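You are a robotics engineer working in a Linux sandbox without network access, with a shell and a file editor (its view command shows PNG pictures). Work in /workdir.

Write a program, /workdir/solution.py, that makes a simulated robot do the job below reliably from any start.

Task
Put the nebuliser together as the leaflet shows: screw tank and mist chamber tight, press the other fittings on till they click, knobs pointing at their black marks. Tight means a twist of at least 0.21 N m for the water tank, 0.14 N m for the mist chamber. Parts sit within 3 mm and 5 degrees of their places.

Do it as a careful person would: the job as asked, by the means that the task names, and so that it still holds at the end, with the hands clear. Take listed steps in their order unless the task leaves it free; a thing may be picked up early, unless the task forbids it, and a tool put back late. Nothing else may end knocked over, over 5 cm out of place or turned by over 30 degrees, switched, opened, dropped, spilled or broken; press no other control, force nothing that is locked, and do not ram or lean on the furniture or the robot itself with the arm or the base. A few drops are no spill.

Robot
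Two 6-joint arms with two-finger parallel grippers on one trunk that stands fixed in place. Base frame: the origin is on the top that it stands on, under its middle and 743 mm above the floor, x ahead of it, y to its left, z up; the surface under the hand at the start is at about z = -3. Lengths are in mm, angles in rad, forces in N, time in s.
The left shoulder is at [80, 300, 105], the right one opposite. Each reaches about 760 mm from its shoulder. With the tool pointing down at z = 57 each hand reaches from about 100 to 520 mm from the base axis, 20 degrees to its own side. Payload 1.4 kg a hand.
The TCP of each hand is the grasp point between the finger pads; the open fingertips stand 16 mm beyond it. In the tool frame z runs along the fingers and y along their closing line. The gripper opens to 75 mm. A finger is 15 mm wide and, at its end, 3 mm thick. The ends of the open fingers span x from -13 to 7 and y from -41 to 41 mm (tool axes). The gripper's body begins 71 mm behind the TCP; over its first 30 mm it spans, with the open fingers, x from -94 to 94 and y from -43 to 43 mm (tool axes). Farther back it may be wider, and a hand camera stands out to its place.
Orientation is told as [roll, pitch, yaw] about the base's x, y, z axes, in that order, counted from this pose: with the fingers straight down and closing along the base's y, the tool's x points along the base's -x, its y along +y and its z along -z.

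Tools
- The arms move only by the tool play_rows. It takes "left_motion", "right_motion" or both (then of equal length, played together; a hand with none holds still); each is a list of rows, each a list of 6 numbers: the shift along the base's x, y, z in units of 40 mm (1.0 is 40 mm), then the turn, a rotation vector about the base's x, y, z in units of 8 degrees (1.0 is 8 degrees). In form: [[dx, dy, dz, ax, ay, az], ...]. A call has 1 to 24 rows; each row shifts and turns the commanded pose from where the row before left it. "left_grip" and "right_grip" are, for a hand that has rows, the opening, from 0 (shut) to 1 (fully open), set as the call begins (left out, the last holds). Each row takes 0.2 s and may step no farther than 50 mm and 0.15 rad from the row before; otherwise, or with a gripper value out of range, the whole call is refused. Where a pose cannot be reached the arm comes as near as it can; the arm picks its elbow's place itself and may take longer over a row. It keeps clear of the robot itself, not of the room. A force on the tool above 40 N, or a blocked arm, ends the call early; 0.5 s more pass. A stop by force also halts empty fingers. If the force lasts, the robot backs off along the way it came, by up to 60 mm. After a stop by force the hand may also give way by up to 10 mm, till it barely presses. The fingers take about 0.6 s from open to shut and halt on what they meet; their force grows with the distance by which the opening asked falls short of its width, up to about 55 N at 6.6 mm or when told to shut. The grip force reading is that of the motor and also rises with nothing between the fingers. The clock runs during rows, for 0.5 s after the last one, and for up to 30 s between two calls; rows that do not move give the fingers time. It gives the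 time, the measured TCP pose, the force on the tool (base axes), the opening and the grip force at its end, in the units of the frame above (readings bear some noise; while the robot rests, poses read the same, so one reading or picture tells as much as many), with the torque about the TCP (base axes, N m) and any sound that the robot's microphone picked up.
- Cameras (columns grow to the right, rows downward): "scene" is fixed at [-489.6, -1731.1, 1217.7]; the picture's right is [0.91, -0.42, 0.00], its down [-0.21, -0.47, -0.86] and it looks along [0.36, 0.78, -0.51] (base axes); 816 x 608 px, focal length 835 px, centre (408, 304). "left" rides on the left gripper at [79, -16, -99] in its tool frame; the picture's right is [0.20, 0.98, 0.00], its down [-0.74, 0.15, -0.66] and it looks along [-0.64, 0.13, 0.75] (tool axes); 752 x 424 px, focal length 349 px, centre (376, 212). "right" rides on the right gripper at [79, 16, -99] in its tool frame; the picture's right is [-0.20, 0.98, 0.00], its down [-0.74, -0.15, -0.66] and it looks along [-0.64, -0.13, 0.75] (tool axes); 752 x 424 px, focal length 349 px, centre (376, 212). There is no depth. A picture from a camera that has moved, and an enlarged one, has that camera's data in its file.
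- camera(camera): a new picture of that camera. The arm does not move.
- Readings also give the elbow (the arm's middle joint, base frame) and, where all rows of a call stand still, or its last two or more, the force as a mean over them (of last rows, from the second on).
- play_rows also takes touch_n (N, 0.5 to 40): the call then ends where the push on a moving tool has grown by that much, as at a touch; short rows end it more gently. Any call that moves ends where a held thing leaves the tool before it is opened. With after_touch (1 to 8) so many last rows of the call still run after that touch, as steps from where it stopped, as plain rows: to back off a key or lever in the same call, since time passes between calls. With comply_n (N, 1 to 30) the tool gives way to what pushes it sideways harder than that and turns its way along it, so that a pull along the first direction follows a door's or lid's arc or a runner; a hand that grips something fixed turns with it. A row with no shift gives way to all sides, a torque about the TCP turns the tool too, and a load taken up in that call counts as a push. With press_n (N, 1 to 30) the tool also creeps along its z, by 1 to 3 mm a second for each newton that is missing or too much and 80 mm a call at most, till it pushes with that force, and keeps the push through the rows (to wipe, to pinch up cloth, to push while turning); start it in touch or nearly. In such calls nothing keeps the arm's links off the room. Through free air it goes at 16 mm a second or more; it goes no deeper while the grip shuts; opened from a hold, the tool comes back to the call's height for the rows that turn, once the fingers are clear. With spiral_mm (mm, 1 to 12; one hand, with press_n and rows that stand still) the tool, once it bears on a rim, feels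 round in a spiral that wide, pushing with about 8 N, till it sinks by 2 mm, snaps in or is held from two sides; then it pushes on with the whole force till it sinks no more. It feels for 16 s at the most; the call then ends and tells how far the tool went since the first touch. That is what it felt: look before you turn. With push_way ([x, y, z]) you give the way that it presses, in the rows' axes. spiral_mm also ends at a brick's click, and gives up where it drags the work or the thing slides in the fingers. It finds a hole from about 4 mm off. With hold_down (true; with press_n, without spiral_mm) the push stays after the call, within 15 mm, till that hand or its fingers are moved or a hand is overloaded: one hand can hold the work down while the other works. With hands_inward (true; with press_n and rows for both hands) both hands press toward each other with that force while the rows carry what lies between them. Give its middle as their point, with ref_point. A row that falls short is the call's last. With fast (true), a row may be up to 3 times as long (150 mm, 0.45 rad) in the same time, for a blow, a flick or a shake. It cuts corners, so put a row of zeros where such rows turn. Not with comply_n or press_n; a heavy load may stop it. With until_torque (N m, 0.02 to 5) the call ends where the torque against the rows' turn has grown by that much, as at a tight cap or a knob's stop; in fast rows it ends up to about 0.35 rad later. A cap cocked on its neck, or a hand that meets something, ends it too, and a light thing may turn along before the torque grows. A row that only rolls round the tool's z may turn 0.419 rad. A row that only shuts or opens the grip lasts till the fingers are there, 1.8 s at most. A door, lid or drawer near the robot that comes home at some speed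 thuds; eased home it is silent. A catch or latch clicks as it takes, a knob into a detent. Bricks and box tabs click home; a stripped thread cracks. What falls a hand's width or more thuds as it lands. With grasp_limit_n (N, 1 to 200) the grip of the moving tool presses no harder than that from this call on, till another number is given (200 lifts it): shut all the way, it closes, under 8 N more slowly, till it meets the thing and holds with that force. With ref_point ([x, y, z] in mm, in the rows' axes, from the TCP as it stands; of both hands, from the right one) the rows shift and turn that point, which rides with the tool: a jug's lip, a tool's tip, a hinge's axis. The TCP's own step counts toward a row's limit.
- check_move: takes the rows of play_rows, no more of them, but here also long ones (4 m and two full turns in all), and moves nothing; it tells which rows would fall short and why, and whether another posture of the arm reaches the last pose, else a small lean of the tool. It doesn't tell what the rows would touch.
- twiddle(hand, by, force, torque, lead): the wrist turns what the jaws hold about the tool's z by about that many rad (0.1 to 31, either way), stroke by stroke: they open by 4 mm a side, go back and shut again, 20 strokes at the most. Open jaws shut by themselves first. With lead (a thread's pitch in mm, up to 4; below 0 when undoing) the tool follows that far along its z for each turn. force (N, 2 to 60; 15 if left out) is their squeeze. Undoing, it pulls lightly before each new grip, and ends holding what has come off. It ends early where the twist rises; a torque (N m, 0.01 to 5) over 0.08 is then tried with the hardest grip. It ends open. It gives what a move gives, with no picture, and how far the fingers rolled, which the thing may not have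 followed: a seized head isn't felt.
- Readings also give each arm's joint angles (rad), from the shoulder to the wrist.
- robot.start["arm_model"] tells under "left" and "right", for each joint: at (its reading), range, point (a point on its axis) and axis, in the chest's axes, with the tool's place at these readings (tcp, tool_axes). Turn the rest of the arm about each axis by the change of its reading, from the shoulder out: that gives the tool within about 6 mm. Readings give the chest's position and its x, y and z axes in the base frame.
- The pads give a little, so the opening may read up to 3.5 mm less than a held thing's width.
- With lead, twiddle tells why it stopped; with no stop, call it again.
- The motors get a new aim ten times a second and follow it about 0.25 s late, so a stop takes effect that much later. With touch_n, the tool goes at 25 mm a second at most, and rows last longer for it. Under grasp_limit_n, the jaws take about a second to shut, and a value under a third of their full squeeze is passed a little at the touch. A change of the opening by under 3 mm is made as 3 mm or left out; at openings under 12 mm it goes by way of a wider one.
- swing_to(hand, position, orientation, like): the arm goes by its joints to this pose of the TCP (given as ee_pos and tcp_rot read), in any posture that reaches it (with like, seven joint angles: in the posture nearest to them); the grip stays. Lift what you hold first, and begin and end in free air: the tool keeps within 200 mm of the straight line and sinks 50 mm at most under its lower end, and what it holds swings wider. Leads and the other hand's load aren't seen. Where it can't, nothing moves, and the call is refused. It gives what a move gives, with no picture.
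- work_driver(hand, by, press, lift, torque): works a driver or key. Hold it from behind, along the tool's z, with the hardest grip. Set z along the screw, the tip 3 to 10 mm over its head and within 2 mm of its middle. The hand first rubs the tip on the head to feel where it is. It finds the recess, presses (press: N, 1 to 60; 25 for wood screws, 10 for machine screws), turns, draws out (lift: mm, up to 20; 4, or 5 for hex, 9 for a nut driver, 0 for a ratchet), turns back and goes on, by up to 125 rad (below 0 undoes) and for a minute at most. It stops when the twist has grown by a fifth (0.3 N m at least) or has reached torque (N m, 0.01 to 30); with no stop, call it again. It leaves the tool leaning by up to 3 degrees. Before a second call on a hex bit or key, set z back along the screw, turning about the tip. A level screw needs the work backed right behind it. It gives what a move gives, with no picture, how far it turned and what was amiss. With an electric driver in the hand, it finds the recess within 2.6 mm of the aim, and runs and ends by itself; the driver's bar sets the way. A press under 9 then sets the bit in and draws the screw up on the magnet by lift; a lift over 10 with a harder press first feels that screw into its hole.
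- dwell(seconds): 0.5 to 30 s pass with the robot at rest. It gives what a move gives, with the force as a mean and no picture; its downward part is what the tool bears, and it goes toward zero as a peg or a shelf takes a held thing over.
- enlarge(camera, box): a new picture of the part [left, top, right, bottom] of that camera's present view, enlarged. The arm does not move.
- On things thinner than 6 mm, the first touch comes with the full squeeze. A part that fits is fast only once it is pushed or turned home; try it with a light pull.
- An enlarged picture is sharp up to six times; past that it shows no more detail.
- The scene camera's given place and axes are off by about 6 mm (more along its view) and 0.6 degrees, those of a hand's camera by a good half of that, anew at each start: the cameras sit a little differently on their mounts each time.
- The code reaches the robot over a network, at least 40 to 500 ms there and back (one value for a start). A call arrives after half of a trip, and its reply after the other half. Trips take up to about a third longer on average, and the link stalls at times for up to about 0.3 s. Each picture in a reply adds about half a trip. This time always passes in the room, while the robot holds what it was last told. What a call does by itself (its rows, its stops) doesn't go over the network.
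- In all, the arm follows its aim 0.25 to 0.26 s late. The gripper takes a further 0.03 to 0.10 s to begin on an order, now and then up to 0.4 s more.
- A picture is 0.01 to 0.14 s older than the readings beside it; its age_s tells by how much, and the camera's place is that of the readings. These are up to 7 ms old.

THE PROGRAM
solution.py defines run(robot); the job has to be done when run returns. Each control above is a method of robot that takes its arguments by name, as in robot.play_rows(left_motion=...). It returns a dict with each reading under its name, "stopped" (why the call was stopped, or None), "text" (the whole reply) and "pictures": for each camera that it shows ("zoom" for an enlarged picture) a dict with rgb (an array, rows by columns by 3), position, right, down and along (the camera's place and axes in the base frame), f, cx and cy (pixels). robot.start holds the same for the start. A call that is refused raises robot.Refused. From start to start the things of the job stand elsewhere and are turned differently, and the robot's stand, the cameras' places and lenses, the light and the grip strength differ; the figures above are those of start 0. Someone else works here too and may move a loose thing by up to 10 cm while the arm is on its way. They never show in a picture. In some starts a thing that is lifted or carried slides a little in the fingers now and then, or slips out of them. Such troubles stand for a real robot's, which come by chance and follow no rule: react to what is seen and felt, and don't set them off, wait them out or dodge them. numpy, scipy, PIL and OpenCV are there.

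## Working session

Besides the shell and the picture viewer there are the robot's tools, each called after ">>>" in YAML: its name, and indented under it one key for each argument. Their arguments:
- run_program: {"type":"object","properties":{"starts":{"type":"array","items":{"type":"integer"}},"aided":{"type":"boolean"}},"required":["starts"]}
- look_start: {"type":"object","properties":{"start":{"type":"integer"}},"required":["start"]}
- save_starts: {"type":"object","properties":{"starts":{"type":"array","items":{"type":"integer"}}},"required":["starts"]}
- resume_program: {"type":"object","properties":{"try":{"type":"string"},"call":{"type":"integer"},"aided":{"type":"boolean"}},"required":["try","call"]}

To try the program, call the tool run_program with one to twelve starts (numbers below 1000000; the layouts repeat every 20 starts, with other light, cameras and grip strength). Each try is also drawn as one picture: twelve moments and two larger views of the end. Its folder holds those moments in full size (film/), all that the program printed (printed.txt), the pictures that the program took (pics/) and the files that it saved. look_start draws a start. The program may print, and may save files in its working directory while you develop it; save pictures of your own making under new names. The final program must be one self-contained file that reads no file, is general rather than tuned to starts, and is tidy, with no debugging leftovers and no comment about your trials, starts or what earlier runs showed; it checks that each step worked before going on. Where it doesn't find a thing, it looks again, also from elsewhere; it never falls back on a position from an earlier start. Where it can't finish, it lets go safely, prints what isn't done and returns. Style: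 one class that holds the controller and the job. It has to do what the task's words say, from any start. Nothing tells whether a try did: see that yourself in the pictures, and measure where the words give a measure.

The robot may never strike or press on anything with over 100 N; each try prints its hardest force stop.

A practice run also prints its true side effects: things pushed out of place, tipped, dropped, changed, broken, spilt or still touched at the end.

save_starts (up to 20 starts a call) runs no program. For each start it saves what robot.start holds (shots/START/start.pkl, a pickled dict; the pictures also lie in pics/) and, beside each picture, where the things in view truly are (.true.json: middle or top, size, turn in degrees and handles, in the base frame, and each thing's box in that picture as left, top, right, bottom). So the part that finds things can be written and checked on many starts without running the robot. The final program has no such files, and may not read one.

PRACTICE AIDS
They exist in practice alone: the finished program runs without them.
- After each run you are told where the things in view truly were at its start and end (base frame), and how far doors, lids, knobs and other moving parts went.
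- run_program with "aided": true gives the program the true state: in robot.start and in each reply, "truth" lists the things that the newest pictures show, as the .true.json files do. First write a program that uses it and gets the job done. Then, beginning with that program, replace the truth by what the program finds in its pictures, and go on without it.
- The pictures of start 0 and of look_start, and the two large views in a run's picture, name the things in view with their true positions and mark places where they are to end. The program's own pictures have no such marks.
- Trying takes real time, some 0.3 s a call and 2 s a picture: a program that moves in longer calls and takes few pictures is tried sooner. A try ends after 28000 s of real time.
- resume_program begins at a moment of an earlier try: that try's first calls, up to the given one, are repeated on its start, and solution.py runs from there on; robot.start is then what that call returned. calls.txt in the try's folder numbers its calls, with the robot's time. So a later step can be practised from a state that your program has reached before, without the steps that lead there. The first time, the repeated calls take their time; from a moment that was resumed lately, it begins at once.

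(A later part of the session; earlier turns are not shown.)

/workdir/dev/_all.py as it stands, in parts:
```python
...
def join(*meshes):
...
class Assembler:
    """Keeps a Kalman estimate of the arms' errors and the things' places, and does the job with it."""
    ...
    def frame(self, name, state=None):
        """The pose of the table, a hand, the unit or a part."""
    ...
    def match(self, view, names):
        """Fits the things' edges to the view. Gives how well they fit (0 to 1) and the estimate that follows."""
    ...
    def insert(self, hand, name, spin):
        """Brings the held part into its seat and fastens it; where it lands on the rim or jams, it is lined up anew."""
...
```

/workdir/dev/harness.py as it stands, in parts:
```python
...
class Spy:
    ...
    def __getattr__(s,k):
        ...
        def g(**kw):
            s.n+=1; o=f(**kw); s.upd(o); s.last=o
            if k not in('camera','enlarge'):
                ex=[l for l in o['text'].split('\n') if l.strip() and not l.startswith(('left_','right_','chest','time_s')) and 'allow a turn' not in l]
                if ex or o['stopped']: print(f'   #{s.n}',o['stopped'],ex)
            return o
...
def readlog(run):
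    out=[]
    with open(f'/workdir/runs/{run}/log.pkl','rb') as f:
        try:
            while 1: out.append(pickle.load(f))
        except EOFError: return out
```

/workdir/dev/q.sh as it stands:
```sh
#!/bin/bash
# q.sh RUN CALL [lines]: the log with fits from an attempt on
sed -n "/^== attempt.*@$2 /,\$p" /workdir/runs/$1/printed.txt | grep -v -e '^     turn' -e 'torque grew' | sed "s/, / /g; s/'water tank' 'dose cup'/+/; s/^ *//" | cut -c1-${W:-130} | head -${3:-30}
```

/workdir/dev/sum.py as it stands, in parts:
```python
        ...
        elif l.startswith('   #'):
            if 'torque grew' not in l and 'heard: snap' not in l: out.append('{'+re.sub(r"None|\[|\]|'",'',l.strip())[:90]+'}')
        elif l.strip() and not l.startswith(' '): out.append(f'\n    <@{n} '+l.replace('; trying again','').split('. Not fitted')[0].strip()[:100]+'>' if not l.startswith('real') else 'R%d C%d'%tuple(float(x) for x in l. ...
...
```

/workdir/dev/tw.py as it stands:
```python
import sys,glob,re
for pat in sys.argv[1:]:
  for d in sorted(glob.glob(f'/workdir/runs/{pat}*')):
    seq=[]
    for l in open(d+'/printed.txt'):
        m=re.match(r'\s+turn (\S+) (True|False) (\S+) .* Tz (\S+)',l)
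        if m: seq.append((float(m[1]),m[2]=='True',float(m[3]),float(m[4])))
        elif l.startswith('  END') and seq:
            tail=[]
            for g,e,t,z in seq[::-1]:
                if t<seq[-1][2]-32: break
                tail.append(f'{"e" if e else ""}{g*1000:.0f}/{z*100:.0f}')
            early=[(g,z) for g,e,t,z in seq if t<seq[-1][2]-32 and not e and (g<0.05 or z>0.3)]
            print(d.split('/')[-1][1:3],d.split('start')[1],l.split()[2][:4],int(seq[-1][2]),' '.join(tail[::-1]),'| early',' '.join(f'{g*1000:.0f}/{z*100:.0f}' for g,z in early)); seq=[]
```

>>> run_program:
  starts: [60,70,71,72,73,74,75,76,77,78,79,82]
  aided: true

```text
start 60: the program ran to its end; ended at 1449 s after 650 calls; force stops 0; side effects: none; picture: runs/036_start60/film.png
truly, at the start (base frame, mm): nebuliser unit middle [307.0, -32.0, 28.0], turned 91.0 degrees; dose cup middle [240.0, 210.0, 18.0], turned -82.0 degrees; mist baffle middle [288.0, 272.0, 26.0], turned -82.0 degrees; air filter middle [261.0, -301.0, 14.0], turned -86.0 degrees; water tank middle [336.0, 330.0, 20.0], turned -82.0 degrees; mist chamber middle [225.0, 320.0, 30.0], turned -82.0 degrees; pleated tube middle [350.0, 225.0, 21.0], turned -82.0 degrees; mouthpiece middle [376.0, -228.0, 16.0], turned -86.0 degrees; filter cover middle [266.0, -231.0, 16.0], turned -86.0 degrees; battery pack middle [393.0, -348.0, 24.0], turned -66.0 degrees; timer knob middle [254.0, -372.0, 10.0], turned -61.0 degrees; mist knob middle [324.0, -365.0, 10.0], turned -121.0 degrees; controls tray middle [321.0, -297.0, 4.0], turned -86.0 degrees; chamber tray middle [288.0, 268.0, 4.0], turned -82.0 degrees; nebuliser leaflet middle [542.0, 16.0, 130.0], turned -87.0 degrees
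truly, at the end (base frame, mm): nebuliser unit middle [308.0, -29.0, 28.0], turned 85.0 degrees; dose cup middle [304.0, -88.0, 76.0], turned -137.0 degrees; mist baffle middle [305.0, -88.0, 86.0], turned -120.0 degrees; water tank middle [303.0, -88.0, 63.0], turned 172.0 degrees; mist chamber middle [303.0, -88.0, 103.0], turned -57.0 degrees; pleated tube middle [303.0, -88.0, 140.0], turned -132.0 degrees; mouthpiece middle [313.0, -89.0, 163.0], turned 85.0 degrees; filter cover middle [281.0, -15.0, 58.0], turned 6.0 degrees; battery pack middle [286.0, 44.0, 66.0], turned 85.0 degrees; timer knob middle [341.0, -20.0, 52.0], turned 85.0 degrees; mist knob middle [345.0, 39.0, 52.0], turned 85.0 degrees; chamber tray middle [288.0, 268.0, 4.0], turned -82.0 degrees; controls tray middle [321.0, -297.0, 4.0], turned -86.0 degrees; nebuliser leaflet middle [542.0, 16.0, 130.0], turned -87.0 degrees

start 70: the program ran to its end; ended at 1375 s after 694 calls; force stops 0; side effects: none; picture: runs/036_start70/film.png
truly, at the start (base frame, mm): nebuliser unit middle [263.0, 63.0, 25.0], turned 34.0 degrees; dose cup middle [225.0, 268.0, 14.0], turned -88.0 degrees; mist baffle middle [285.0, 332.0, 22.0], turned -88.0 degrees; water tank middle [344.0, 390.0, 16.0], turned -88.0 degrees; mist chamber middle [221.0, 391.0, 27.0], turned -88.0 degrees; pleated tube middle [348.0, 272.0, 17.0], turned -88.0 degrees; mouthpiece middle [362.0, -154.0, 11.0], turned -88.0 degrees; filter cover middle [249.0, -153.0, 11.0], turned -88.0 degrees; battery pack middle [375.0, -277.0, 20.0], turned -68.0 degrees; timer knob middle [231.0, -297.0, 3.0], turned -63.0 degrees; mist knob middle [303.0, -293.0, 3.0], turned -123.0 degrees; chamber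 tray middle [285.0, 327.0, -2.0], turned -88.0 degrees; controls tray middle [303.0, -223.0, -3.0], turned -88.0 degrees; nebuliser leaflet middle [534.0, 69.0, 123.0], turned -89.0 degrees
truly, at the end (base frame, mm): nebuliser unit middle [262.0, 63.0, 25.0], turned 34.0 degrees; dose cup middle [208.0, 27.0, 78.0], turned 179.0 degrees; mist baffle middle [207.0, 28.0, 89.0], turned 161.0 degrees; water tank middle [208.0, 26.0, 63.0], turned -147.0 degrees; mist chamber middle [208.0, 26.0, 108.0], turned -132.0 degrees; pleated tube middle [208.0, 26.0, 148.0], turned -151.0 degrees; mouthpiece middle [214.0, 17.0, 174.0], turned 34.0 degrees; filter cover middle [255.0, 95.0, 58.0], turned -69.0 degrees; battery pack middle [310.0, 132.0, 67.0], turned 34.0 degrees; timer knob middle [292.0, 41.0, 51.0], turned 34.0 degrees; mist knob middle [346.0, 78.0, 51.0], turned 34.0 degrees; chamber tray middle [285.0, 327.0, -2.0], turned -88.0 degrees; controls tray middle [303.0, -223.0, -3.0], turned -88.0 degrees; nebuliser leaflet middle [534.0, 69.0, 123.0], turned -89.0 degrees

start 71: the program ran to its end; ended at 1392 s after 669 calls; force stops 0; side effects: none; picture: runs/036_start71/film.png
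truly, at the start (base frame, mm): nebuliser unit middle [351.0, 107.0, 24.0], turned 68.0 degrees; dose cup middle [352.0, 365.0, 13.0], turned -101.0 degrees; mist baffle middle [419.0, 410.0, 21.0], turned -101.0 degrees; air filter middle [217.0, -161.0, 8.0], turned -100.0 degrees; water tank middle [485.0, 451.0, 15.0], turned -101.0 degrees; mist chamber middle [374.0, 477.0, 25.0], turned -101.0 degrees; pleated tube middle [465.0, 343.0, 16.0], turned -101.0 degrees; mouthpiece middle [350.0, -117.0, 10.0], turned -100.0 degrees; filter cover middle [239.0, -92.0, 10.0], turned -100.0 degrees; battery pack middle [336.0, -241.0, 19.0], turned -80.0 degrees; timer knob middle [192.0, -230.0, 3.0], turned -75.0 degrees; mist knob middle [263.0, -241.0, 3.0], turned -135.0 degrees; chamber tray middle [418.0, 406.0, -1.0], turned -101.0 degrees; controls tray middle [277.0, -172.0, -3.0], turned -100.0 degrees; nebuliser leaflet middle [579.0, 37.0, 124.0], turned -104.0 degrees
truly, at the end (base frame, mm): nebuliser unit middle [350.0, 106.0, 24.0], turned 68.0 degrees; dose cup middle [327.0, 50.0, 72.0], turned -167.0 degrees; mist baffle middle [327.0, 51.0, 83.0], turned -168.0 degrees; water tank middle [327.0, 50.0, 59.0], turned -172.0 degrees; mist chamber middle [327.0, 50.0, 100.0], turned 64.0 degrees; pleated tube middle [327.0, 50.0, 138.0], turned -152.0 degrees; mouthpiece middle [337.0, 46.0, 162.0], turned 69.0 degrees; filter cover middle [328.0, 128.0, 54.0], turned -115.0 degrees; battery pack middle [351.0, 184.0, 63.0], turned 68.0 degrees; timer knob middle [385.0, 105.0, 48.0], turned 67.0 degrees; mist knob middle [408.0, 161.0, 48.0], turned 69.0 degrees; controls tray middle [277.0, -172.0, -3.0], turned -100.0 degrees; chamber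 tray middle [418.0, 406.0, -1.0], turned -101.0 degrees; nebuliser leaflet middle [579.0, 37.0, 124.0], turned -104.0 degrees

start 72: the program ran to its end; ended at 1142 s after 583 calls; force stops 0; side effects: none; picture: runs/036_start72/film.png
truly, at the start (base frame, mm): nebuliser unit middle [307.0, 53.0, 29.0], turned -20.0 degrees; dose cup middle [320.0, 289.0, 17.0], turned -99.0 degrees; mist baffle middle [392.0, 342.0, 26.0], turned -99.0 degrees; air filter middle [249.0, -198.0, 12.0], turned -99.0 degrees; water tank middle [464.0, 389.0, 19.0], turned -99.0 degrees; mist chamber middle [340.0, 414.0, 31.0], turned -99.0 degrees; pleated tube middle [445.0, 270.0, 21.0], turned -99.0 degrees; mouthpiece middle [372.0, -154.0, 14.0], turned -99.0 degrees; filter cover middle [269.0, -132.0, 14.0], turned -99.0 degrees; battery pack middle [362.0, -269.0, 23.0], turned -79.0 degrees; timer knob middle [227.0, -263.0, 7.0], turned -74.0 degrees; mist knob middle [294.0, -271.0, 7.0], turned -134.0 degrees; chamber tray middle [392.0, 337.0, 2.0], turned -99.0 degrees; controls tray middle [306.0, -207.0, 0.0], turned -99.0 degrees; nebuliser leaflet middle [592.0, 41.0, 126.0], turned -97.0 degrees
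truly, at the end (base frame, mm): nebuliser unit middle [307.0, 53.0, 29.0], turned -20.0 degrees; dose cup middle [243.0, 77.0, 83.0], turned -155.0 degrees; mist baffle middle [242.0, 77.0, 95.0], turned -156.0 degrees; water tank middle [243.0, 76.0, 68.0], turned -105.0 degrees; mist chamber middle [243.0, 76.0, 114.0], turned -19.0 degrees; pleated tube middle [243.0, 76.0, 155.0], turned -140.0 degrees; mouthpiece middle [240.0, 66.0, 183.0], turned -20.0 degrees; filter cover middle [329.0, 78.0, 63.0], turned -66.0 degrees; battery pack middle [393.0, 56.0, 72.0], turned -20.0 degrees; timer knob middle [306.0, 15.0, 56.0], turned -20.0 degrees; mist knob middle [370.0, -8.0, 56.0], turned -20.0 degrees; controls tray middle [306.0, -207.0, 0.0], turned -99.0 degrees; chamber tray middle [392.0, 337.0, 2.0], turned -99.0 degrees; nebuliser leaflet middle [592.0, 41.0, 126.0], turned -97.0 degrees

start 73: the program ran to its end; ended at 1148 s after 560 calls; force stops 0; side effects: none; picture: runs/036_start73/film.png
truly, at the start (base frame, mm): nebuliser unit middle [330.0, 126.0, 27.0], turned 45.0 degrees; dose cup middle [327.0, 365.0, 17.0], turned -112.0 degrees; mist baffle middle [401.0, 396.0, 25.0], turned -112.0 degrees; air filter middle [234.0, -158.0, 12.0], turned -102.0 degrees; water tank middle [472.0, 422.0, 19.0], turned -112.0 degrees; mist chamber middle [370.0, 469.0, 29.0], turned -112.0 degrees; pleated tube middle [431.0, 322.0, 20.0], turned -112.0 degrees; mouthpiece middle [357.0, -120.0, 15.0], turned -102.0 degrees; filter cover middle [256.0, -95.0, 14.0], turned -102.0 degrees; timer knob middle [209.0, -221.0, 8.0], turned -77.0 degrees; mist knob middle [275.0, -232.0, 8.0], turned -137.0 degrees; chamber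 tray middle [399.0, 391.0, 3.0], turned -112.0 degrees; controls tray middle [289.0, -169.0, 2.0], turned -102.0 degrees; nebuliser leaflet middle [581.0, 56.0, 128.0], turned -101.0 degrees
truly, at the end (base frame, mm): nebuliser unit middle [328.0, 126.0, 27.0], turned 44.0 degrees; dose cup middle [284.0, 85.0, 76.0], turned -175.0 degrees; mist baffle middle [284.0, 85.0, 86.0], turned -167.0 degrees; water tank middle [285.0, 85.0, 63.0], turned -117.0 degrees; mist chamber middle [285.0, 85.0, 103.0], turned 84.0 degrees; pleated tube middle [285.0, 85.0, 140.0], turned -157.0 degrees; mouthpiece middle [292.0, 78.0, 164.0], turned 45.0 degrees; filter cover middle [317.0, 154.0, 58.0], turned -6.0 degrees; battery pack middle [361.0, 196.0, 66.0], turned 44.0 degrees; timer knob middle [358.0, 111.0, 52.0], turned 43.0 degrees; mist knob middle [402.0, 152.0, 52.0], turned 44.0 degrees; controls tray middle [289.0, -169.0, 2.0], turned -102.0 degrees; chamber tray middle [399.0, 391.0, 3.0], turned -112.0 degrees; nebuliser leaflet middle [581.0, 56.0, 128.0], turned -101.0 degrees

start 74: the program ran to its end; ended at 1506 s after 667 calls; force stops 0; side effects: none; picture: runs/036_start74/film.png
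truly, at the start (base frame, mm): nebuliser unit middle [271.0, 37.0, 30.0], turned 172.0 degrees; dose cup middle [206.0, 258.0, 19.0], turned -79.0 degrees; mist baffle middle [252.0, 328.0, 27.0], turned -79.0 degrees; air filter middle [294.0, -262.0, 14.0], turned -80.0 degrees; water tank middle [299.0, 393.0, 21.0], turned -79.0 degrees; mist chamber middle [182.0, 374.0, 32.0], turned -79.0 degrees; pleated tube middle [321.0, 282.0, 22.0], turned -79.0 degrees; mouthpiece middle [408.0, -172.0, 16.0], turned -80.0 degrees; filter cover middle [292.0, -187.0, 16.0], turned -80.0 degrees; battery pack middle [439.0, -297.0, 25.0], turned -60.0 degrees; timer knob middle [294.0, -338.0, 9.0], turned -55.0 degrees; mist knob middle [368.0, -323.0, 9.0], turned -115.0 degrees; controls tray middle [357.0, -251.0, 3.0], turned -80.0 degrees; chamber tray middle [253.0, 323.0, 4.0], turned -79.0 degrees; nebuliser leaflet middle [546.0, 61.0, 129.0], turned -80.0 degrees
truly, at the end (base frame, mm): nebuliser unit middle [272.0, 39.0, 30.0], turned 172.0 degrees; dose cup middle [335.0, 30.0, 80.0], turned -148.0 degrees; mist baffle middle [334.0, 31.0, 91.0], turned -170.0 degrees; mist chamber middle [335.0, 30.0, 109.0], turned -13.0 degrees; pleated tube middle [335.0, 30.0, 148.0], turned -128.0 degrees; mouthpiece middle [336.0, 40.0, 172.0], turned 171.0 degrees; timer knob middle [266.0, 73.0, 55.0], turned 171.0 degrees; mist knob middle [203.0, 83.0, 55.0], turned 172.0 degrees; chamber tray middle [253.0, 323.0, 4.0], turned -79.0 degrees; controls tray middle [357.0, -251.0, 3.0], turned -80.0 degrees; nebuliser leaflet middle [546.0, 61.0, 129.0], turned -80.0 degrees

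start 75: the program ran to its end; ended at 1038 s after 513 calls; force stops 0; side effects: none; picture: runs/036_start75/film.png
truly, at the start (base frame, mm): nebuliser unit middle [298.0, 93.0, 26.0], turned 161.0 degrees; dose cup middle [345.0, 335.0, 15.0], turned -96.0 degrees; mist baffle middle [407.0, 384.0, 23.0], turned -96.0 degrees; air filter middle [216.0, -176.0, 11.0], turned -103.0 degrees; water tank middle [468.0, 429.0, 17.0], turned -96.0 degrees; mist chamber middle [358.0, 446.0, 27.0], turned -96.0 degrees; pleated tube middle [456.0, 323.0, 19.0], turned -96.0 degrees; mouthpiece middle [350.0, -138.0, 13.0], turned -103.0 degrees; filter cover middle [242.0, -109.0, 13.0], turned -103.0 degrees; battery pack middle [332.0, -260.0, 21.0], turned -83.0 degrees; timer knob middle [188.0, -244.0, 6.0], turned -78.0 degrees; mist knob middle [259.0, -257.0, 6.0], turned -138.0 degrees; chamber tray middle [406.0, 380.0, 1.0], turned -96.0 degrees; controls tray middle [276.0, -190.0, 0.0], turned -103.0 degrees; nebuliser leaflet middle [571.0, 25.0, 127.0], turned -103.0 degrees
truly, at the end (base frame, mm): nebuliser unit middle [298.0, 94.0, 26.0], turned 161.0 degrees; dose cup middle [354.0, 74.0, 73.0], turned -147.0 degrees; mist baffle middle [353.0, 74.0, 83.0], turned -148.0 degrees; water tank middle [354.0, 75.0, 60.0], turned 150.0 degrees; mist chamber middle [354.0, 75.0, 100.0], turned 79.0 degrees; pleated tube middle [354.0, 75.0, 137.0], turned -139.0 degrees; mouthpiece middle [357.0, 84.0, 160.0], turned 161.0 degrees; filter cover middle [278.0, 71.0, 55.0], turned -47.0 degrees; battery pack middle [222.0, 90.0, 64.0], turned 161.0 degrees; timer knob middle [297.0, 127.0, 49.0], turned 161.0 degrees;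 mist knob middle [241.0, 146.0, 49.0], turned 161.0 degrees; chamber tray middle [406.0, 380.0, 1.0], turned -96.0 degrees; controls tray middle [276.0, -190.0, 0.0], turned -103.0 degrees; nebuliser leaflet middle [571.0, 25.0, 127.0], turned -103.0 degrees

start 76: the program ran to its end; ended at 1157 s after 539 calls; force stops 0; side effects: none; picture: runs/036_start76/film.png
truly, at the start (base frame, mm): nebuliser unit middle [317.0, 2.0, 28.0], turned 169.0 degrees; dose cup middle [305.0, 222.0, 18.0], turned -99.0 degrees; mist baffle middle [371.0, 269.0, 25.0], turned -99.0 degrees; air filter middle [236.0, -286.0, 13.0], turned -96.0 degrees; water tank middle [437.0, 312.0, 20.0], turned -99.0 degrees; mist chamber middle [324.0, 336.0, 30.0], turned -99.0 degrees; pleated tube middle [419.0, 203.0, 21.0], turned -99.0 degrees; mouthpiece middle [366.0, -233.0, 15.0], turned -96.0 degrees; battery pack middle [361.0, -357.0, 24.0], turned -76.0 degrees; timer knob middle [216.0, -356.0, 8.0], turned -71.0 degrees; mist knob middle [288.0, -362.0, 8.0], turned -131.0 degrees; chamber tray middle [370.0, 265.0, 3.0], turned -99.0 degrees; controls tray middle [298.0, -293.0, 2.0], turned -96.0 degrees; nebuliser leaflet middle [575.0, -20.0, 128.0], turned -98.0 degrees
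truly, at the end (base frame, mm): nebuliser unit middle [317.0, 2.0, 28.0], turned 168.0 degrees; dose cup middle [377.0, -10.0, 78.0], turned -144.0 degrees; mist baffle middle [376.0, -9.0, 88.0], turned -141.0 degrees; water tank middle [377.0, -10.0, 64.0], turned -108.0 degrees; mist chamber middle [377.0, -10.0, 106.0], turned 107.0 degrees; pleated tube middle [377.0, -10.0, 144.0], turned -125.0 degrees; mouthpiece middle [380.0, 0.0, 168.0], turned 167.0 degrees; timer knob middle [313.0, 37.0, 53.0], turned 169.0 degrees; mist knob middle [252.0, 49.0, 53.0], turned 169.0 degrees; controls tray middle [298.0, -293.0, 2.0], turned -96.0 degrees; chamber tray middle [370.0, 265.0, 3.0], turned -99.0 degrees

start 77: the program ran to its end; ended at 1275 s after 594 calls; force stops 0; side effects: none; picture: runs/036_start77/film.png
truly, at the start (base frame, mm): nebuliser unit middle [257.0, 3.0, 31.0], turned -167.0 degrees; dose cup middle [234.0, 207.0, 21.0], turned -78.0 degrees; mist baffle middle [277.0, 275.0, 28.0], turned -78.0 degrees; air filter middle [354.0, -285.0, 16.0], turned -73.0 degrees; water tank middle [321.0, 338.0, 23.0], turned -78.0 degrees; mist chamber middle [209.0, 319.0, 33.0], turned -78.0 degrees; pleated tube middle [345.0, 232.0, 24.0], turned -78.0 degrees; mouthpiece middle [446.0, -190.0, 18.0], turned -73.0 degrees; filter cover middle [343.0, -217.0, 18.0], turned -73.0 degrees; battery pack middle [488.0, -299.0, 26.0], turned -53.0 degrees; timer knob middle [363.0, -353.0, 11.0], turned -48.0 degrees; mist knob middle [427.0, -331.0, 11.0], turned -108.0 degrees; controls tray middle [410.0, -267.0, 5.0], turned -73.0 degrees; chamber tray middle [278.0, 271.0, 6.0], turned -78.0 degrees; nebuliser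 leaflet middle [542.0, 141.0, 131.0], turned -77.0 degrees
truly, at the end (base frame, mm): nebuliser unit middle [257.0, 4.0, 31.0], turned -168.0 degrees; dose cup middle [316.0, 17.0, 80.0], turned -131.0 degrees; mist baffle middle [316.0, 18.0, 90.0], turned -147.0 degrees; water tank middle [317.0, 17.0, 67.0], turned 175.0 degrees; mist chamber middle [317.0, 17.0, 108.0], turned -25.0 degrees; pleated tube middle [317.0, 17.0, 145.0], turned -117.0 degrees; mouthpiece middle [315.0, 27.0, 169.0], turned -168.0 degrees; filter cover middle [252.0, -26.0, 62.0], turned -52.0 degrees; timer knob middle [239.0, 33.0, 55.0], turned -168.0 degrees; mist knob middle [180.0, 20.0, 55.0], turned -168.0 degrees; chamber tray middle [278.0, 271.0, 6.0], turned -78.0 degrees; controls tray middle [410.0, -267.0, 5.0], turned -73.0 degrees; nebuliser leaflet middle [542.0, 141.0, 131.0], turned -77.0 degrees

start 78: the program ran to its end; ended at 1243 s after 584 calls; force stops 1, the hardest at 40 N; side effects: none; picture: runs/036_start78/film.png
truly, at the start (base frame, mm): nebuliser unit middle [261.0, -18.0, 26.0], turned 38.0 degrees; dose cup middle [218.0, 240.0, 16.0], turned -76.0 degrees; mist baffle middle [260.0, 309.0, 23.0], turned -76.0 degrees; air filter middle [318.0, -264.0, 11.0], turned -78.0 degrees; water tank middle [303.0, 373.0, 17.0], turned -76.0 degrees; mist chamber middle [192.0, 351.0, 28.0], turned -76.0 degrees; pleated tube middle [329.0, 267.0, 19.0], turned -76.0 degrees; mouthpiece middle [420.0, -178.0, 13.0], turned -78.0 degrees; filter cover middle [314.0, -195.0, 13.0], turned -78.0 degrees; battery pack middle [452.0, -292.0, 21.0], turned -58.0 degrees; timer knob middle [321.0, -334.0, 6.0], turned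 -53.0 degrees; mist knob middle [387.0, -318.0, 6.0], turned -113.0 degrees; controls tray middle [376.0, -252.0, 0.0], turned -78.0 degrees; chamber tray middle [261.0, 304.0, 1.0], turned -76.0 degrees; nebuliser leaflet middle [548.0, 97.0, 126.0], turned -76.0 degrees
truly, at the end (base frame, mm): nebuliser unit middle [259.0, -18.0, 26.0], turned 36.0 degrees; dose cup middle [210.0, -53.0, 75.0], turned -155.0 degrees; mist baffle middle [210.0, -53.0, 85.0], turned -175.0 degrees; water tank middle [210.0, -53.0, 61.0], turned 152.0 degrees; mist chamber middle [210.0, -53.0, 102.0], turned -96.0 degrees; pleated tube middle [210.0, -53.0, 140.0], turned -152.0 degrees; mouthpiece middle [217.0, -61.0, 164.0], turned 39.0 degrees; filter cover middle [252.0, 12.0, 57.0], turned -51.0 degrees; battery pack middle [301.0, 48.0, 65.0], turned 37.0 degrees; timer knob middle [287.0, -37.0, 50.0], turned 39.0 degrees; mist knob middle [336.0, -1.0, 50.0], turned 36.0 degrees; chamber tray middle [261.0, 304.0, 1.0], turned -76.0 degrees; controls tray middle [376.0, -252.0, 0.0], turned -78.0 degrees; nebuliser leaflet middle [548.0, 97.0, 126.0], turned -76.0 degrees

start 79: the program ran to its end; ended at 1703 s after 666 calls; force stops 0; side effects: none; picture: runs/036_start79/film.png
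truly, at the start (base frame, mm): nebuliser unit middle [277.0, -107.0, 24.0], turned 49.0 degrees; dose cup middle [214.0, 127.0, 14.0], turned -78.0 degrees; mist baffle middle [260.0, 197.0, 21.0], turned -78.0 degrees; air filter middle [326.0, -384.0, 9.0], turned -77.0 degrees; water tank middle [307.0, 262.0, 16.0], turned -78.0 degrees; mist chamber middle [190.0, 243.0, 26.0], turned -78.0 degrees; pleated tube middle [329.0, 151.0, 17.0], turned -78.0 degrees; mouthpiece middle [428.0, -295.0, 11.0], turned -77.0 degrees; filter cover middle [321.0, -314.0, 11.0], turned -77.0 degrees; battery pack middle [463.0, -409.0, 20.0], turned -57.0 degrees; timer knob middle [330.0, -455.0, 4.0], turned -52.0 degrees; mist knob middle [398.0, -437.0, 4.0], turned -112.0 degrees; controls tray middle [385.0, -371.0, -2.0], turned -77.0 degrees; chamber tray middle [261.0, 192.0, -1.0], turned -78.0 degrees; nebuliser leaflet middle [557.0, -50.0, 124.0], turned -77.0 degrees
truly, at the end (base frame, mm): nebuliser unit middle [272.0, -104.0, 24.0], turned 45.0 degrees; dose cup middle [227.0, -149.0, 75.0], turned -130.0 degrees; mist baffle middle [227.0, -148.0, 86.0], turned -154.0 degrees; water tank middle [228.0, -149.0, 61.0], turned -144.0 degrees; mist chamber middle [228.0, -149.0, 104.0], turned 22.0 degrees; pleated tube middle [228.0, -149.0, 142.0], turned -99.0 degrees; mouthpiece middle [235.0, -156.0, 168.0], turned 46.0 degrees; filter cover middle [259.0, -75.0, 56.0], turned -17.0 degrees; battery pack middle [304.0, -31.0, 65.0], turned 45.0 degrees; timer knob middle [304.0, -120.0, 50.0], turned 45.0 degrees; mist knob middle [348.0, -75.0, 50.0], turned 45.0 degrees; chamber tray middle [261.0, 192.0, -1.0], turned -78.0 degrees; controls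 tray middle [384.0, -371.0, -2.0], turned -77.0 degrees

start 82: the program ran to its end; ended at 1191 s after 583 calls; force stops 0; side effects: none; picture: runs/036_start82/film.png
truly, at the start (base frame, mm): nebuliser unit middle [258.0, 79.0, 33.0], turned 49.0 degrees; dose cup middle [318.0, 302.0, 21.0], turned -103.0 degrees; mist baffle middle [395.0, 350.0, 29.0], turned -103.0 degrees; air filter middle [216.0, -178.0, 15.0], turned -103.0 degrees; water tank middle [471.0, 394.0, 23.0], turned -103.0 degrees; mist chamber middle [347.0, 427.0, 35.0], turned -103.0 degrees; pleated tube middle [444.0, 273.0, 25.0], turned -103.0 degrees; mouthpiece middle [345.0, -142.0, 18.0], turned -103.0 degrees; filter cover middle [241.0, -113.0, 17.0], turned -103.0 degrees; battery pack middle [327.0, -259.0, 27.0], turned -83.0 degrees; timer knob middle [189.0, -243.0, 10.0], turned -78.0 degrees; mist knob middle [257.0, -256.0, 10.0], turned -138.0 degrees; chamber tray middle [394.0, 345.0, 5.0], turned -103.0 degrees; controls tray middle [274.0, -191.0, 3.0], turned -103.0 degrees; nebuliser leaflet middle [576.0, 44.0, 129.0], turned -102.0 degrees
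truly, at the end (base frame, mm): nebuliser unit middle [258.0, 79.0, 33.0], turned 48.0 degrees; dose cup middle [212.0, 27.0, 88.0], turned -163.0 degrees; mist baffle middle [212.0, 26.0, 100.0], turned -161.0 degrees; water tank middle [212.0, 27.0, 73.0], turned -160.0 degrees; mist chamber middle [212.0, 27.0, 119.0], turned -97.0 degrees; pleated tube middle [212.0, 27.0, 162.0], turned -153.0 degrees; mouthpiece middle [221.0, 20.0, 189.0], turned 49.0 degrees; filter cover middle [242.0, 110.0, 67.0], turned -77.0 degrees; battery pack middle [288.0, 161.0, 77.0], turned 49.0 degrees; timer knob middle [294.0, 64.0, 60.0], turned 48.0 degrees; mist knob middle [339.0, 115.0, 60.0], turned 48.0 degrees; chamber tray middle [394.0, 345.0, 5.0], turned -103.0 degrees; controls tray middle [274.0, -191.0, 3.0], turned -103.0 degrees; nebuliser leaflet middle [576.0, 44.0, 129.0], turned -102.0 degrees
```

```bash
cd /workdir; python dev/sum.py 36; python dev/tw.py 036
```

```text
036_start60 tank cup baffle chambe*2@232 filter batt(0) cover*2@423 timer(0) mistk(0) tube > mouthp(0) R2216 C95
036_start70 tank cup baffle[0.5 1.7 0.7]t0 chambe*2@215 filter batt(0)*2@391 cover*2@463 timer(0) mistk(0) tube > mouthp(0) R2128 C87
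036_start71 tank cup baffle[1.0 1.7 0.3]t0 chambe*2@223 filter batt(-0) cover*2@428 timer(-1) > mistk(1) tube > mouthp(1) R2047 C97
036_start72 tank cup baffle chambe*2@190 filter batt(0) cover*2@373 timer(0) mistk(0) tube mouthp(0) R1812 C80
036_start73 tank cup baffle chambe*2@163 filter > batt(0) cover*2@338 timer(-1) > mistk(0) tube > mouthp(1) R1745 C92
036_start74 tank cup baffle chambe*2@209 filter > batt(-1) cover*2@431 > timer(-1) mistk(0) tube > mouthp[-0.2 0.6 -1.7]t0(-1) R2333 C109
036_start75 tank cup baffle chambe*2@171 filter batt(0) cover*2@337 > timer(0) mistk(0) tube mouthp(0) R1696 C85
036_start76 tank cup baffle[1.7 -1.5 0.2]t0 chambe*2@188 filter batt(1) cover*2@347 timer(1) mistk(1) tube > mouthp(-1) R1835 C91
036_start77 
    <@0 FALSE water tank #38 [-14.0 -17.0 -1.0] 0.0> tank cup baffle chambe*2@209 filter > batt(1) cover*2@404 timer(-0) mistk(-0) tube > mouthp(-0) R2001 C92
036_start78 tank cup baffle chambe*2@222 filter batt(1) cover*2@380 timer(3) mistk(0) {#499 stopped in row 3 (left hand): the force on the tool passed its limit at 40 N (the rea} {#500  stops so far: 1 the hardest at 40 N} {#501  stops so far: 1 the hardest at 40 N} {#503  stops so far: 1 the hardest at 40 N} {#505  stops so far: 1 the hardest at 40 N} {#506  stops so far: 1 the hardest at 40 N} {#507  stops so far: 1 the hardest at 40 N} {#508  stops so far: 1 the hardest at 40 N} {#509  stops so far: 1 the hardest at 40 N} {#510  stops so far: 1 the hardest at 40 N} {#512  stops so far: 1 the hardest at 40 N} {#513  stops so far: 1 the hardest at 40 N} {#514  stops so far: 1 the hardest at 40 N} {#516  stops so far: 1 the hardest at 40 N} {#517  stops so far: 1 the hardest at 40 N} {#518  stops so far: 1 the hardest at 40 N} tube {#519  stops so far: 1 the hardest at 40 N}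 {#520  stops so far: 1 the hardest at 40 N} {#521  stops so far: 1 the hardest at 40 N} {#523  stops so far: 1 the hardest at 40 N} {#525  stops so far: 1 the hardest at 40 N} {#526  stops so far: 1 the hardest at 40 N} {#527  stops so far: 1 the hardest at 40 N} {#529  stops so far: 1 the hardest at 40 N} {#531  stops so far: 1 the hardest at 40 N} {#532  stops so far: 1 the hardest at 40 N} {#533  stops so far: 1 the hardest at 40 N} {#534  stops so far: 1 the hardest at 40 N} > {#535  stops so far: 1 the hardest at 40 N} {#537  stops so far: 1 the hardest at 40 N} {#538  stops so far: 1 the hardest at 40 N} {#539  stops so far: 1 the hardest at 40 N} {#541  stops so far: 1 the hardest at 40 N} {#542  stops so far: 1 the hardest at 40 N} {#543  stops so far: 1 the hardest at 40 N} {#544  stops so far: 1 the hardest at 40 N} {#545  stops so far: 1 the hardest at 40 N} {#546  stops so far: 1 the hardest at 40 N} {#547  stops so far: 1 the hardest at 40 N} {#548  stops so far: 1 the hardest at 40 N} {#549  stops so far: 1 the hardest at 40 N} {#550  stops so far: 1 the hardest at 40 N} {#551  stops so far: 1 the hardest at 40 N} {#553  stops so far: 1 the hardest at 40 N} {#555  stops so far: 1 the hardest at 40 N} {#556  stops so far: 1 the hardest at 40 N} {#557  stops so far: 1 the hardest at 40 N} {#558  stops so far: 1 the hardest at 40 N} {#559  stops so far: 1 the hardest at 40 N} {#560  stops so far: 1 the hardest at 40 N} {#561  stops so far: 1 the hardest at 40 N} {#562  stops so far: 1 the hardest at 40 N} {#564  stops so far: 1 the hardest at 40 N} {#565  stops so far: 1 the hardest at 40 N} {#566  stops so far: 1 the hardest at 40 N} {#567  stops so far: 1 the hardest at 40 N} {#568  stops so far: 1 the hardest at 40 N} {#569  stops so far: 1 the hardest at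 40 N} {#570  stops so far: 1 the hardest at 40 N} {#571  stops so far: 1 the hardest at 40 N} {#573  stops so far: 1 the hardest at 40 N} {#574  stops so far: 1 the hardest at 40 N} {#575  stops so far: 1 the hardest at 40 N} {#577  stops so far: 1 the hardest at 40 N} {#578  stops so far: 1 the hardest at 40 N} {#579  stops so far: 1 the hardest at 40 N} mouthp(3) {#580  stops so far: 1 the hardest at 40 N} {#581  stops so far: 1 the hardest at 40 N} {#582  stops so far: 1 the hardest at 40 N} {#583  stops so far: 1 the hardest at 40 N} {#584  stops so far: 1 the hardest at 40 N} R1953 C97
036_start79 tank cup baffle chambe*2@232 filter batt(0) cover*2@417 timer(0) mistk(0) tube[-0.0 -0.7 1.8]t0 > mouthp(1) R2418 C93
036_start82 tank cup baffle chambe*2@186 filter batt(1) cover*2@386 timer(0) mistk(0) tube > mouthp(1) R1879 C80
36 60 tank 394 e603/17 e518/108 2/81 | early 
36 60 cham 599 e614/7 e534/93 -0/89 | early 
36 70 tank 344 e447/-4 49/30 48/34 45/36 39/41 41/43 43/41 40/41 8/77 | early 
36 70 cham 643 e571/1 53/24 49/32 58/29 55/33 60/33 30/61 1/85 | early 
36 71 tank 364 e412/12 60/25 53/34 52/38 51/38 52/41 47/48 37/43 18/65 | early 
36 71 cham 488 73/11 e475/-6 21/59 3/81 | early 
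36 72 tank 304 e588/45 44/47 44/41 46/41 12/72 | early 
36 72 cham 566 e520/9 68/24 66/32 59/28 61/35 29/71 12/83 | early 
36 73 tank 304 e552/-3 42/44 48/43 50/43 31/58 2/86 | early 
36 73 cham 456 e620/12 e449/-2 28/74 16/79 | early 
36 74 tank 351 e424/-2 44/43 37/38 38/43 39/43 40/52 4/80 | early 
36 74 cham 550 e562/60 5/71 | early 
36 75 tank 419 e593/35 51/33 52/36 44/34 44/38 32/42 42/44 38/45 11/74 | early 
36 75 cham 486 e599/35 52/32 36/53 5/85 | early 
36 76 tank 327 e568/-3 41/40 41/41 47/48 25/62 26/61 42/53 | early 
36 76 cham 452 e458/-4 59/35 56/34 8/80 | early 
36 77 tank 401 e553/-5 47/43 39/53 25/61 1/83 | early 
36 77 cham 572 e606/23 62/26 64/29 40/61 16/77 | early 
36 78 tank 396 e582/42 38/43 36/41 34/41 26/48 22/59 4/79 | early 
36 78 cham 618 e609/18 e534/90 7/69 | early 
36 79 tank 343 e213/1 54/33 55/36 44/41 40/46 34/44 39/42 42/50 21/69 -0/97 | early 
36 79 cham 569 e630/6 e197/31 74/23 71/29 39/72 29/75 21/74 11/94 | early 
36 82 tank 354 e559/3 63/23 59/27 59/27 52/35 48/37 42/40 41/43 42/45 33/55 3/94 | early 
36 82 cham 622 e549/25 58/29 59/30 57/32 32/50 11/81 | early 
```

```bash
cd /workdir && sed -i "s/ and 'allow a turn' not in l\]/ and 'allow a turn' not in l and 'stops so far' not in l]/" dev/harness.py && sed -i "s/if 'torque grew' not in l and/if 'torque grew' not in l and \"None ['stops so\" not in l and/" dev/sum.py; n=$(grep -o 'attempt pleated tube @[0-9]*' runs/036_start78/printed.txt | head -1 | grep -o '[0-9]*$'); W=200 dev/q.sh 036_start78 $n 90 | grep -v "None \['stops so" | sed '/END pleated/q'
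```

```text
== attempt pleated tube @487 t=1053.6
fit #491 left ['pleated tube'] q 0.58 s 1.1
fit #491 left ['pleated tube'] q 0.56 s 0.4
plan pleated tube left cost 0.23 tilt 20.0 w 27.9  0.1 s
fit #493 left ['pleated tube'] q 0.48 s 0.5
fit #493 left ['pleated tube'] q 0.48 s 0.3
#499 stopped in row 3 (left hand): the force on the tool passed its limit at 40 N (the readings are from after the stop); the commanded pose is now the measured one ['stops so far: 1 the hardest at 40
fit #502 left ['pleated tube'] q 0.65 s 0.5
fit #502 left ['pleated tube'] q 0.65 s 0.2
fit #504 left ['pleated tube'] q 0.62 s 0.4
fit #504 left ['pleated tube'] q 0.63 s 0.2
fit #504 left ['unit' +] q 0.71 s 1.0
fit #504 left ['unit' +] q 0.72 s 0.8
fit #511 left ['pleated tube'] q 0.66 s 0.6
fit #511 left ['pleated tube'] q 0.67 s 0.2
fit #511 left ['unit' +] q 0.72 s 1.9
ALIGN pleated tube err [0.3 -1.0 -0.2 0.2 0] off seat [-0.4 1.1 17.3] yaw 172.0 tilt 0
press 8.0 [-0.3 0.4 5.7] F [0.2 1.2 6.1] Tz -0.02 w 24.3
press 14.0 [0.1 0.7 3.6] F [1.0 -2.1 12.8] Tz 0.01 w 24.3
#515 None ['heard: snap' 'stops so far: 1 the hardest at 40 N']
press 19.0 [0.1 2.2 -2.8] F [0.6 1.2 15.9] Tz -0.07 w 24.3
END pleated tube True off seat [0.5 0.5 -0.6] yaw 172.0 tilt 0 unit [259.0 -18.0] 36.0 | seen [0.0 0.0 0.0] [0.0 0.0 -0.0]
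```

```bash
cd /workdir && export OMP_NUM_THREADS=1 OPENBLAS_NUM_THREADS=1 && cat > dev/gf.py <<'E'
# force on the tool at each closing of the fingers (first grasp of each attempt), by part
import sys,glob; sys.path.insert(0,'/workdir/dev')
from harness import *
out={}
for d in sorted(glob.glob(f'/workdir/runs/{int(sys.argv[1]):03d}_*')):
    L=readlog(d.split('/')[-1]); txt=open(d+'/printed.txt').read()
    import re
    marks=[(int(m[2]),m[1]) for m in re.finditer(r'== attempt (.*?) @(\d+)',txt)]
    P=[e for e in L if e['kind']=='play']
    for n,name in marks:
        for a,b in zip(P,P[1:]):
            if b['n']>n and len(b['commands'])==8 and np.ptp(b['commands'],axis=0).max()==0:
                h=b['hand']; ra,rb=a['reading'],b['reading']
                out.setdefault(name,[]).append('%.0f>%.0f/%.0f'%(ra[h+'_force'][2],rb[h+'_force'][2],np.hypot(*rb[h+'_force'][:2])))
                if rb['stopped']: print(d,ra,rb)
                break
for k,v in out.items(): print(k,' '.join(v))
E
python dev/gf.py 36; ls runs/036_start78/pics | grep -E '^(49|50)' | grep png
```

```text
water tank 2>2/1 2>2/1 1>2/2 3>3/2 2>2/2 2>3/2 2>1/4 3>0/3 2>2/2 4>2/0 1>4/1 2>4/3
dose cup 2>1/2 2>1/2 3>0/2 2>1/1 2>1/1 3>2/0 1>1/2 3>2/1 2>1/1 3>3/3 2>2/1 1>1/1
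mist baffle 2>2/2 2>1/1 2>0/1 3>1/2 2>2/2 2>2/1 1>3/2 2>3/1 -0>1/1 3>2/1 2>1/2 2>1/3
mist chamber 2>2/1 2>1/0 2>3/2 2>2/1 2>4/1 2>3/0 3>0/2 2>2/1 2>1/2 2>2/3 2>1/1 2>2/0
air filter 2>1/1 2>3/2 2>1/1 3>1/1 2>2/1 1>1/1 3>1/0 1>2/1 2>1/1 2>2/1 2>2/1 3>3/1
battery pack 1>2/2 2>2/1 2>1/1 2>2/2 2>2/1 -1>-0/2 3>2/2 2>1/3 2>2/0 3>2/2 1>2/1 2>3/1 2>0/5 2>2/2 2>2/2
filter cover 2>2/1 2>3/2 2>4/2 2>1/3 0>2/1 1>3/0 2>2/1 1>3/2 2>2/0 2>1/2 1>1/1 2>2/1
timer knob 2>2/2 2>2/1 0>-0/4 3>2/1 1>2/1 3>2/1 2>3/0 2>3/1 2>2/2 2>2/1 2>1/2 3>3/2 3>2/1 3>2/3
mist knob 2>1/1 1>3/3 1>2/2 3>2/0 2>3/2 3>2/2 1>4/2 2>2/1 3>2/1 2>2/3 1>3/2 2>2/1 2>1/2 3>3/2
pleated tube 0>-1/1 3>3/2 2>3/2 2>1/2 2>2/2 2>2/1 3>4/2 1>3/1 1>2/1 3>-1/1 -1>-1/9 1>3/2
mouthpiece 2>4/1 1>2/1 2>2/3 2>5/5 1>2/1 2>3/1 3>2/0 2>2/2 2>1/2 1>2/1 1>1/3 2>2/2 2>3/0 2>1/2 1>2/2 2>1/1 2>2/2 1>0/5 2>2/1 2>2/1 3>2/2 2>2/0
491_zoom.png
500_zoom.png
509_zoom.png
```

```bash
cd /workdir && for n in 'timer knob' mouthpiece; do grep -A8 "ALIGN $n" runs/036_start78/printed.txt | grep -v -e '^   fit' -e "None \['stops" | sed '/END/q; s/, / /g' | cut -c1-140; done; cat > dev/ky.py <<'E'
import sys,glob,re
import numpy as np
out={}
for pat in sys.argv[1:]:
  for d in sorted(glob.glob(f'/workdir/runs/{pat}*')):
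    al=None
    for l in open(d+'/printed.txt'):
        m=re.match(r'  ALIGN (.*?) err (\[.*?\]) off seat \[.*?\] yaw (\S+)',l)
        if m: al=(eval(m[2])[-1],float(m[3]))
        m=re.match(r'  END (.*?) True off seat \[.*?\] yaw (\S+)',l)
        if m and m[1] in('timer knob','mist knob','mouthpiece','battery pack'): out.setdefault(m[1],[]).append((*al,float(m[2])))
for k,v in out.items():
    v=(np.array(v)+90)%180-90; print(k,'err,aligned,end mean',v.mean(0).round(1),'sd',v.std(0).round(1),'max',abs(v).max(0).round(1),len(v))
E
python dev/ky.py 034 036
```

```text
  ALIGN timer knob err [0.5 0.0 0.4 0.1 0 -2.9] off seat [0.1 0.4 13.5] yaw 3.0 tilt 0
     press 8.0 [-0.7 -0.1 0.2] F [1.1 1.0 9.4] Tz -0.01 w 25.0
     press 14.0 [-1.3 -0.7 -0.7] F [1.9 3.1 15.0] Tz -0.02 w 25.0
   #451 None ['heard: snap']
     press 19.0 [-1.5 0.5 -2.5] F [0.0 1.0 18.6] Tz 0.0 w 25.0
  END timer knob True off seat [0.1, 0.4, -0.2] yaw 3.0 tilt 0 unit [259.0, -18.0] 36.0 | seen [-0.0, -0.0, 0.0] [0.0, 0.0, 0.0]
  ALIGN mouthpiece err [-0.1 -0.5 1.2 0.2 0 -4.0] off seat [-0.1 0.5 15.9] yaw 4.0 tilt 0
     press 8.0 [-1.1 1.4 4.0] F [-1.9 3.8 4.9] Tz -0.11 w 26.5
     press 14.0 [-0.8 2.7 0.9] F [-0.6 2.3 11.5] Tz 0.02 w 26.5
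   #576 None ['heard: snap' 'stops so far: 1 the hardest at 40 N']
     press 19.0 [-0.9 4.4 -3.9] F [0.0 -1.8 18.6] Tz -0.04 w 26.5
battery pack err,aligned,end mean [-0.2  0.2  0.2] sd [0.8 0.8 0.7] max [1.5 2.  1. ] 22
timer knob err,aligned,end mean [-0.1  0.   0.1] sd [1.4 1.4 1.4] max [3.8 4.  3. ] 22
mist knob err,aligned,end mean [0.  0.  0.4] sd [0.8 0.9 0.8] max [2.6 3.  3. ] 22
mouthpiece err,aligned,end mean [-0.2  0.3  0.5] sd [1.1 1.1 0.8] max [4. 4. 3.] 22
```

```bash
cd /workdir && export OMP_NUM_THREADS=1 OPENBLAS_NUM_THREADS=1 && cat dev/see.py; cat > dev/yw.py <<'E'
# yaw errors (believed - true) of a keyed part and the unit, before each picture of its last attempt, for the outliers
import sys,glob,re; sys.path.insert(0,'/workdir/dev')
from harness import *
def mk(snap):
    A=Assembler.__new__(Assembler); A.__dict__.update(snap); return A
yaw=lambda F:np.degrees(np.arctan2(F[1,0],F[0,0])); w=lambda a:(a+180)%360-180
if __name__=='__main__':
 for pat in sys.argv[1:]:
  for d in sorted(glob.glob(f'/workdir/runs/{pat}*')):
    txt=open(d+'/printed.txt').read(); L=None
    for name in ('timer knob','mist knob','mouthpiece'):
        m=re.findall(r'ALIGN %s err (\[.*?\])'%name,txt)
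        if not m or abs(eval(m[-1])[-1])<1.9: continue
        L=L or readlog(d.split('/')[-1]); n0=int(re.findall(r'== attempt %s @(\d+)'%name,txt)[-1]); out=[]
        for e in L:
            if e['n']>n0 and e['kind']=='pic':
                A=mk(e['snap']); t=e['truth']; out.append('#%d%s %.1f/%.1f'%(e['n'],A.anchors[name][0][0],w(yaw(A.frame(name))-t[name]['yaw']),w(yaw(A.frame('unit'))-t['unit']['yaw'])))
            if e['n']>n0 and e['kind']=='end': break
        print(d.split('/')[-1],name,eval(m[-1])[-1],' '.join(out))
E
python dev/yw.py 034 036
```

```text
from harness import *
from util import load
import sys
def findrun(r):
    if '_' not in r and '.' in r: r='%03d_start%s'%(int(r.split('.')[0]),r.split('.')[1])
    return os.path.basename(sorted(glob.glob(f'/workdir/runs/{r}' if '_' in r else f'/workdir/runs/{int(r):03d}_*'))[0])
_J={}
def viewof(run,e):
    if run not in _J: _J[run]=[(f,json.load(open(f))) for f in sorted(glob.glob(f'/workdir/runs/{run}/pics/*.json'),key=lambda f:int(os.path.basename(f).split('_')[0])) if 'true' not in f]
    m=e['meta']; c=[f for f,j in _J[run] if abs(j['f']-m['f'])<1e-3 and all(np.allclose(j[k],m[k],atol=1e-3,rtol=0) for k in('position','along','cx','cy'))]
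    c2=[f for f in c if dict(_J[run])[f].get('age_s')==m.get('age_s')]
    v=develop(load((c2 or c)[0][:-5])); v.camera=e['camera']; return v
def restore(e):
    A=Assembler.__new__(Assembler); A.missing=set(); A.__dict__.update(copy.deepcopy(e['snap'])); return A
if __name__=='__main__':
    ims=[]
    if sys.argv[2]=='list':
        L=readlog(findrun(sys.argv[1])); lo,hi=(int(a) for a in sys.argv[3:5]) if len(sys.argv)>3 else (0,1e9)
        print('; '.join(f"{e['pic']} {str(e['names'][0])[-7:]}{'+' if len(e['names'])>1 else ''} {e['q']:.2f}/{e['sur']:.1f}" for e in L if e['kind']=='match' and lo<=e['pic']<=hi)); sys.exit()
    for a in sys.argv[1:]:
        if a is sys.argv[1] or '.' in a or '_' in a: run=findrun(a); L=readlog(run); continue
        n=int(a); es=[e for e in L if e['kind']=='match' and e['pic']==n]; Es=[]
        v=viewof(run,[e for e in L if e['kind']=='pic' and e['n']==n][0])
        for e in {str(e['names']):e for e in sorted(es,key=lambda e:e['q'])}.values():
            A=restore(e); m=A.match(v,e['names']); Es.append(m.edges); print(n,e['names'][0],rr([m.quality,m.surprise],2),end='; ')
        ims.append(draw(v,Es,float(os.environ.get('K',0.8))))
    sheet(ims,int(os.environ.get('C',3 if len(ims)>4 else 2)) if len(ims)>1 else 1,'../pics/a.png'); print('drawn')
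034_start57 timer knob 3.1 #490t 0.0/0.1 #492t -0.4/0.1 #510r -0.1/0.1 #513r -0.6/0.1 #522r -0.8/0.1 #527r 2.9/0.0
034_start59 timer knob -3.8 #610t -1.9/0.4 #612t -0.9/0.4 #626r -0.2/0.4 #628r -0.3/0.4 #637r -3.7/0.2 #646r -3.6/0.3 #649r -3.5/0.4
034_start59 mist knob -2.6 #658t -0.8/0.4 #660t -0.5/0.4 #674r -0.1/0.4 #677r 0.5/0.4 #686r -2.4/0.5
036_start78 timer knob -2.9 #416t -2.1/-0.8 #418t -1.5/-0.8 #424r -0.1/-0.8 #426r -0.6/-0.8 #435r -3.8/-1.0 #438r -0.9/-0.9 #447r -3.8/-0.9
036_start78 mouthpiece -4.0 #536t -1.0/-0.7 #540t -1.2/-0.6 #552l -2.4/-0.6 #554l -0.8/-0.6 #563l -3.8/-0.6 #572l -4.6/-0.6
```

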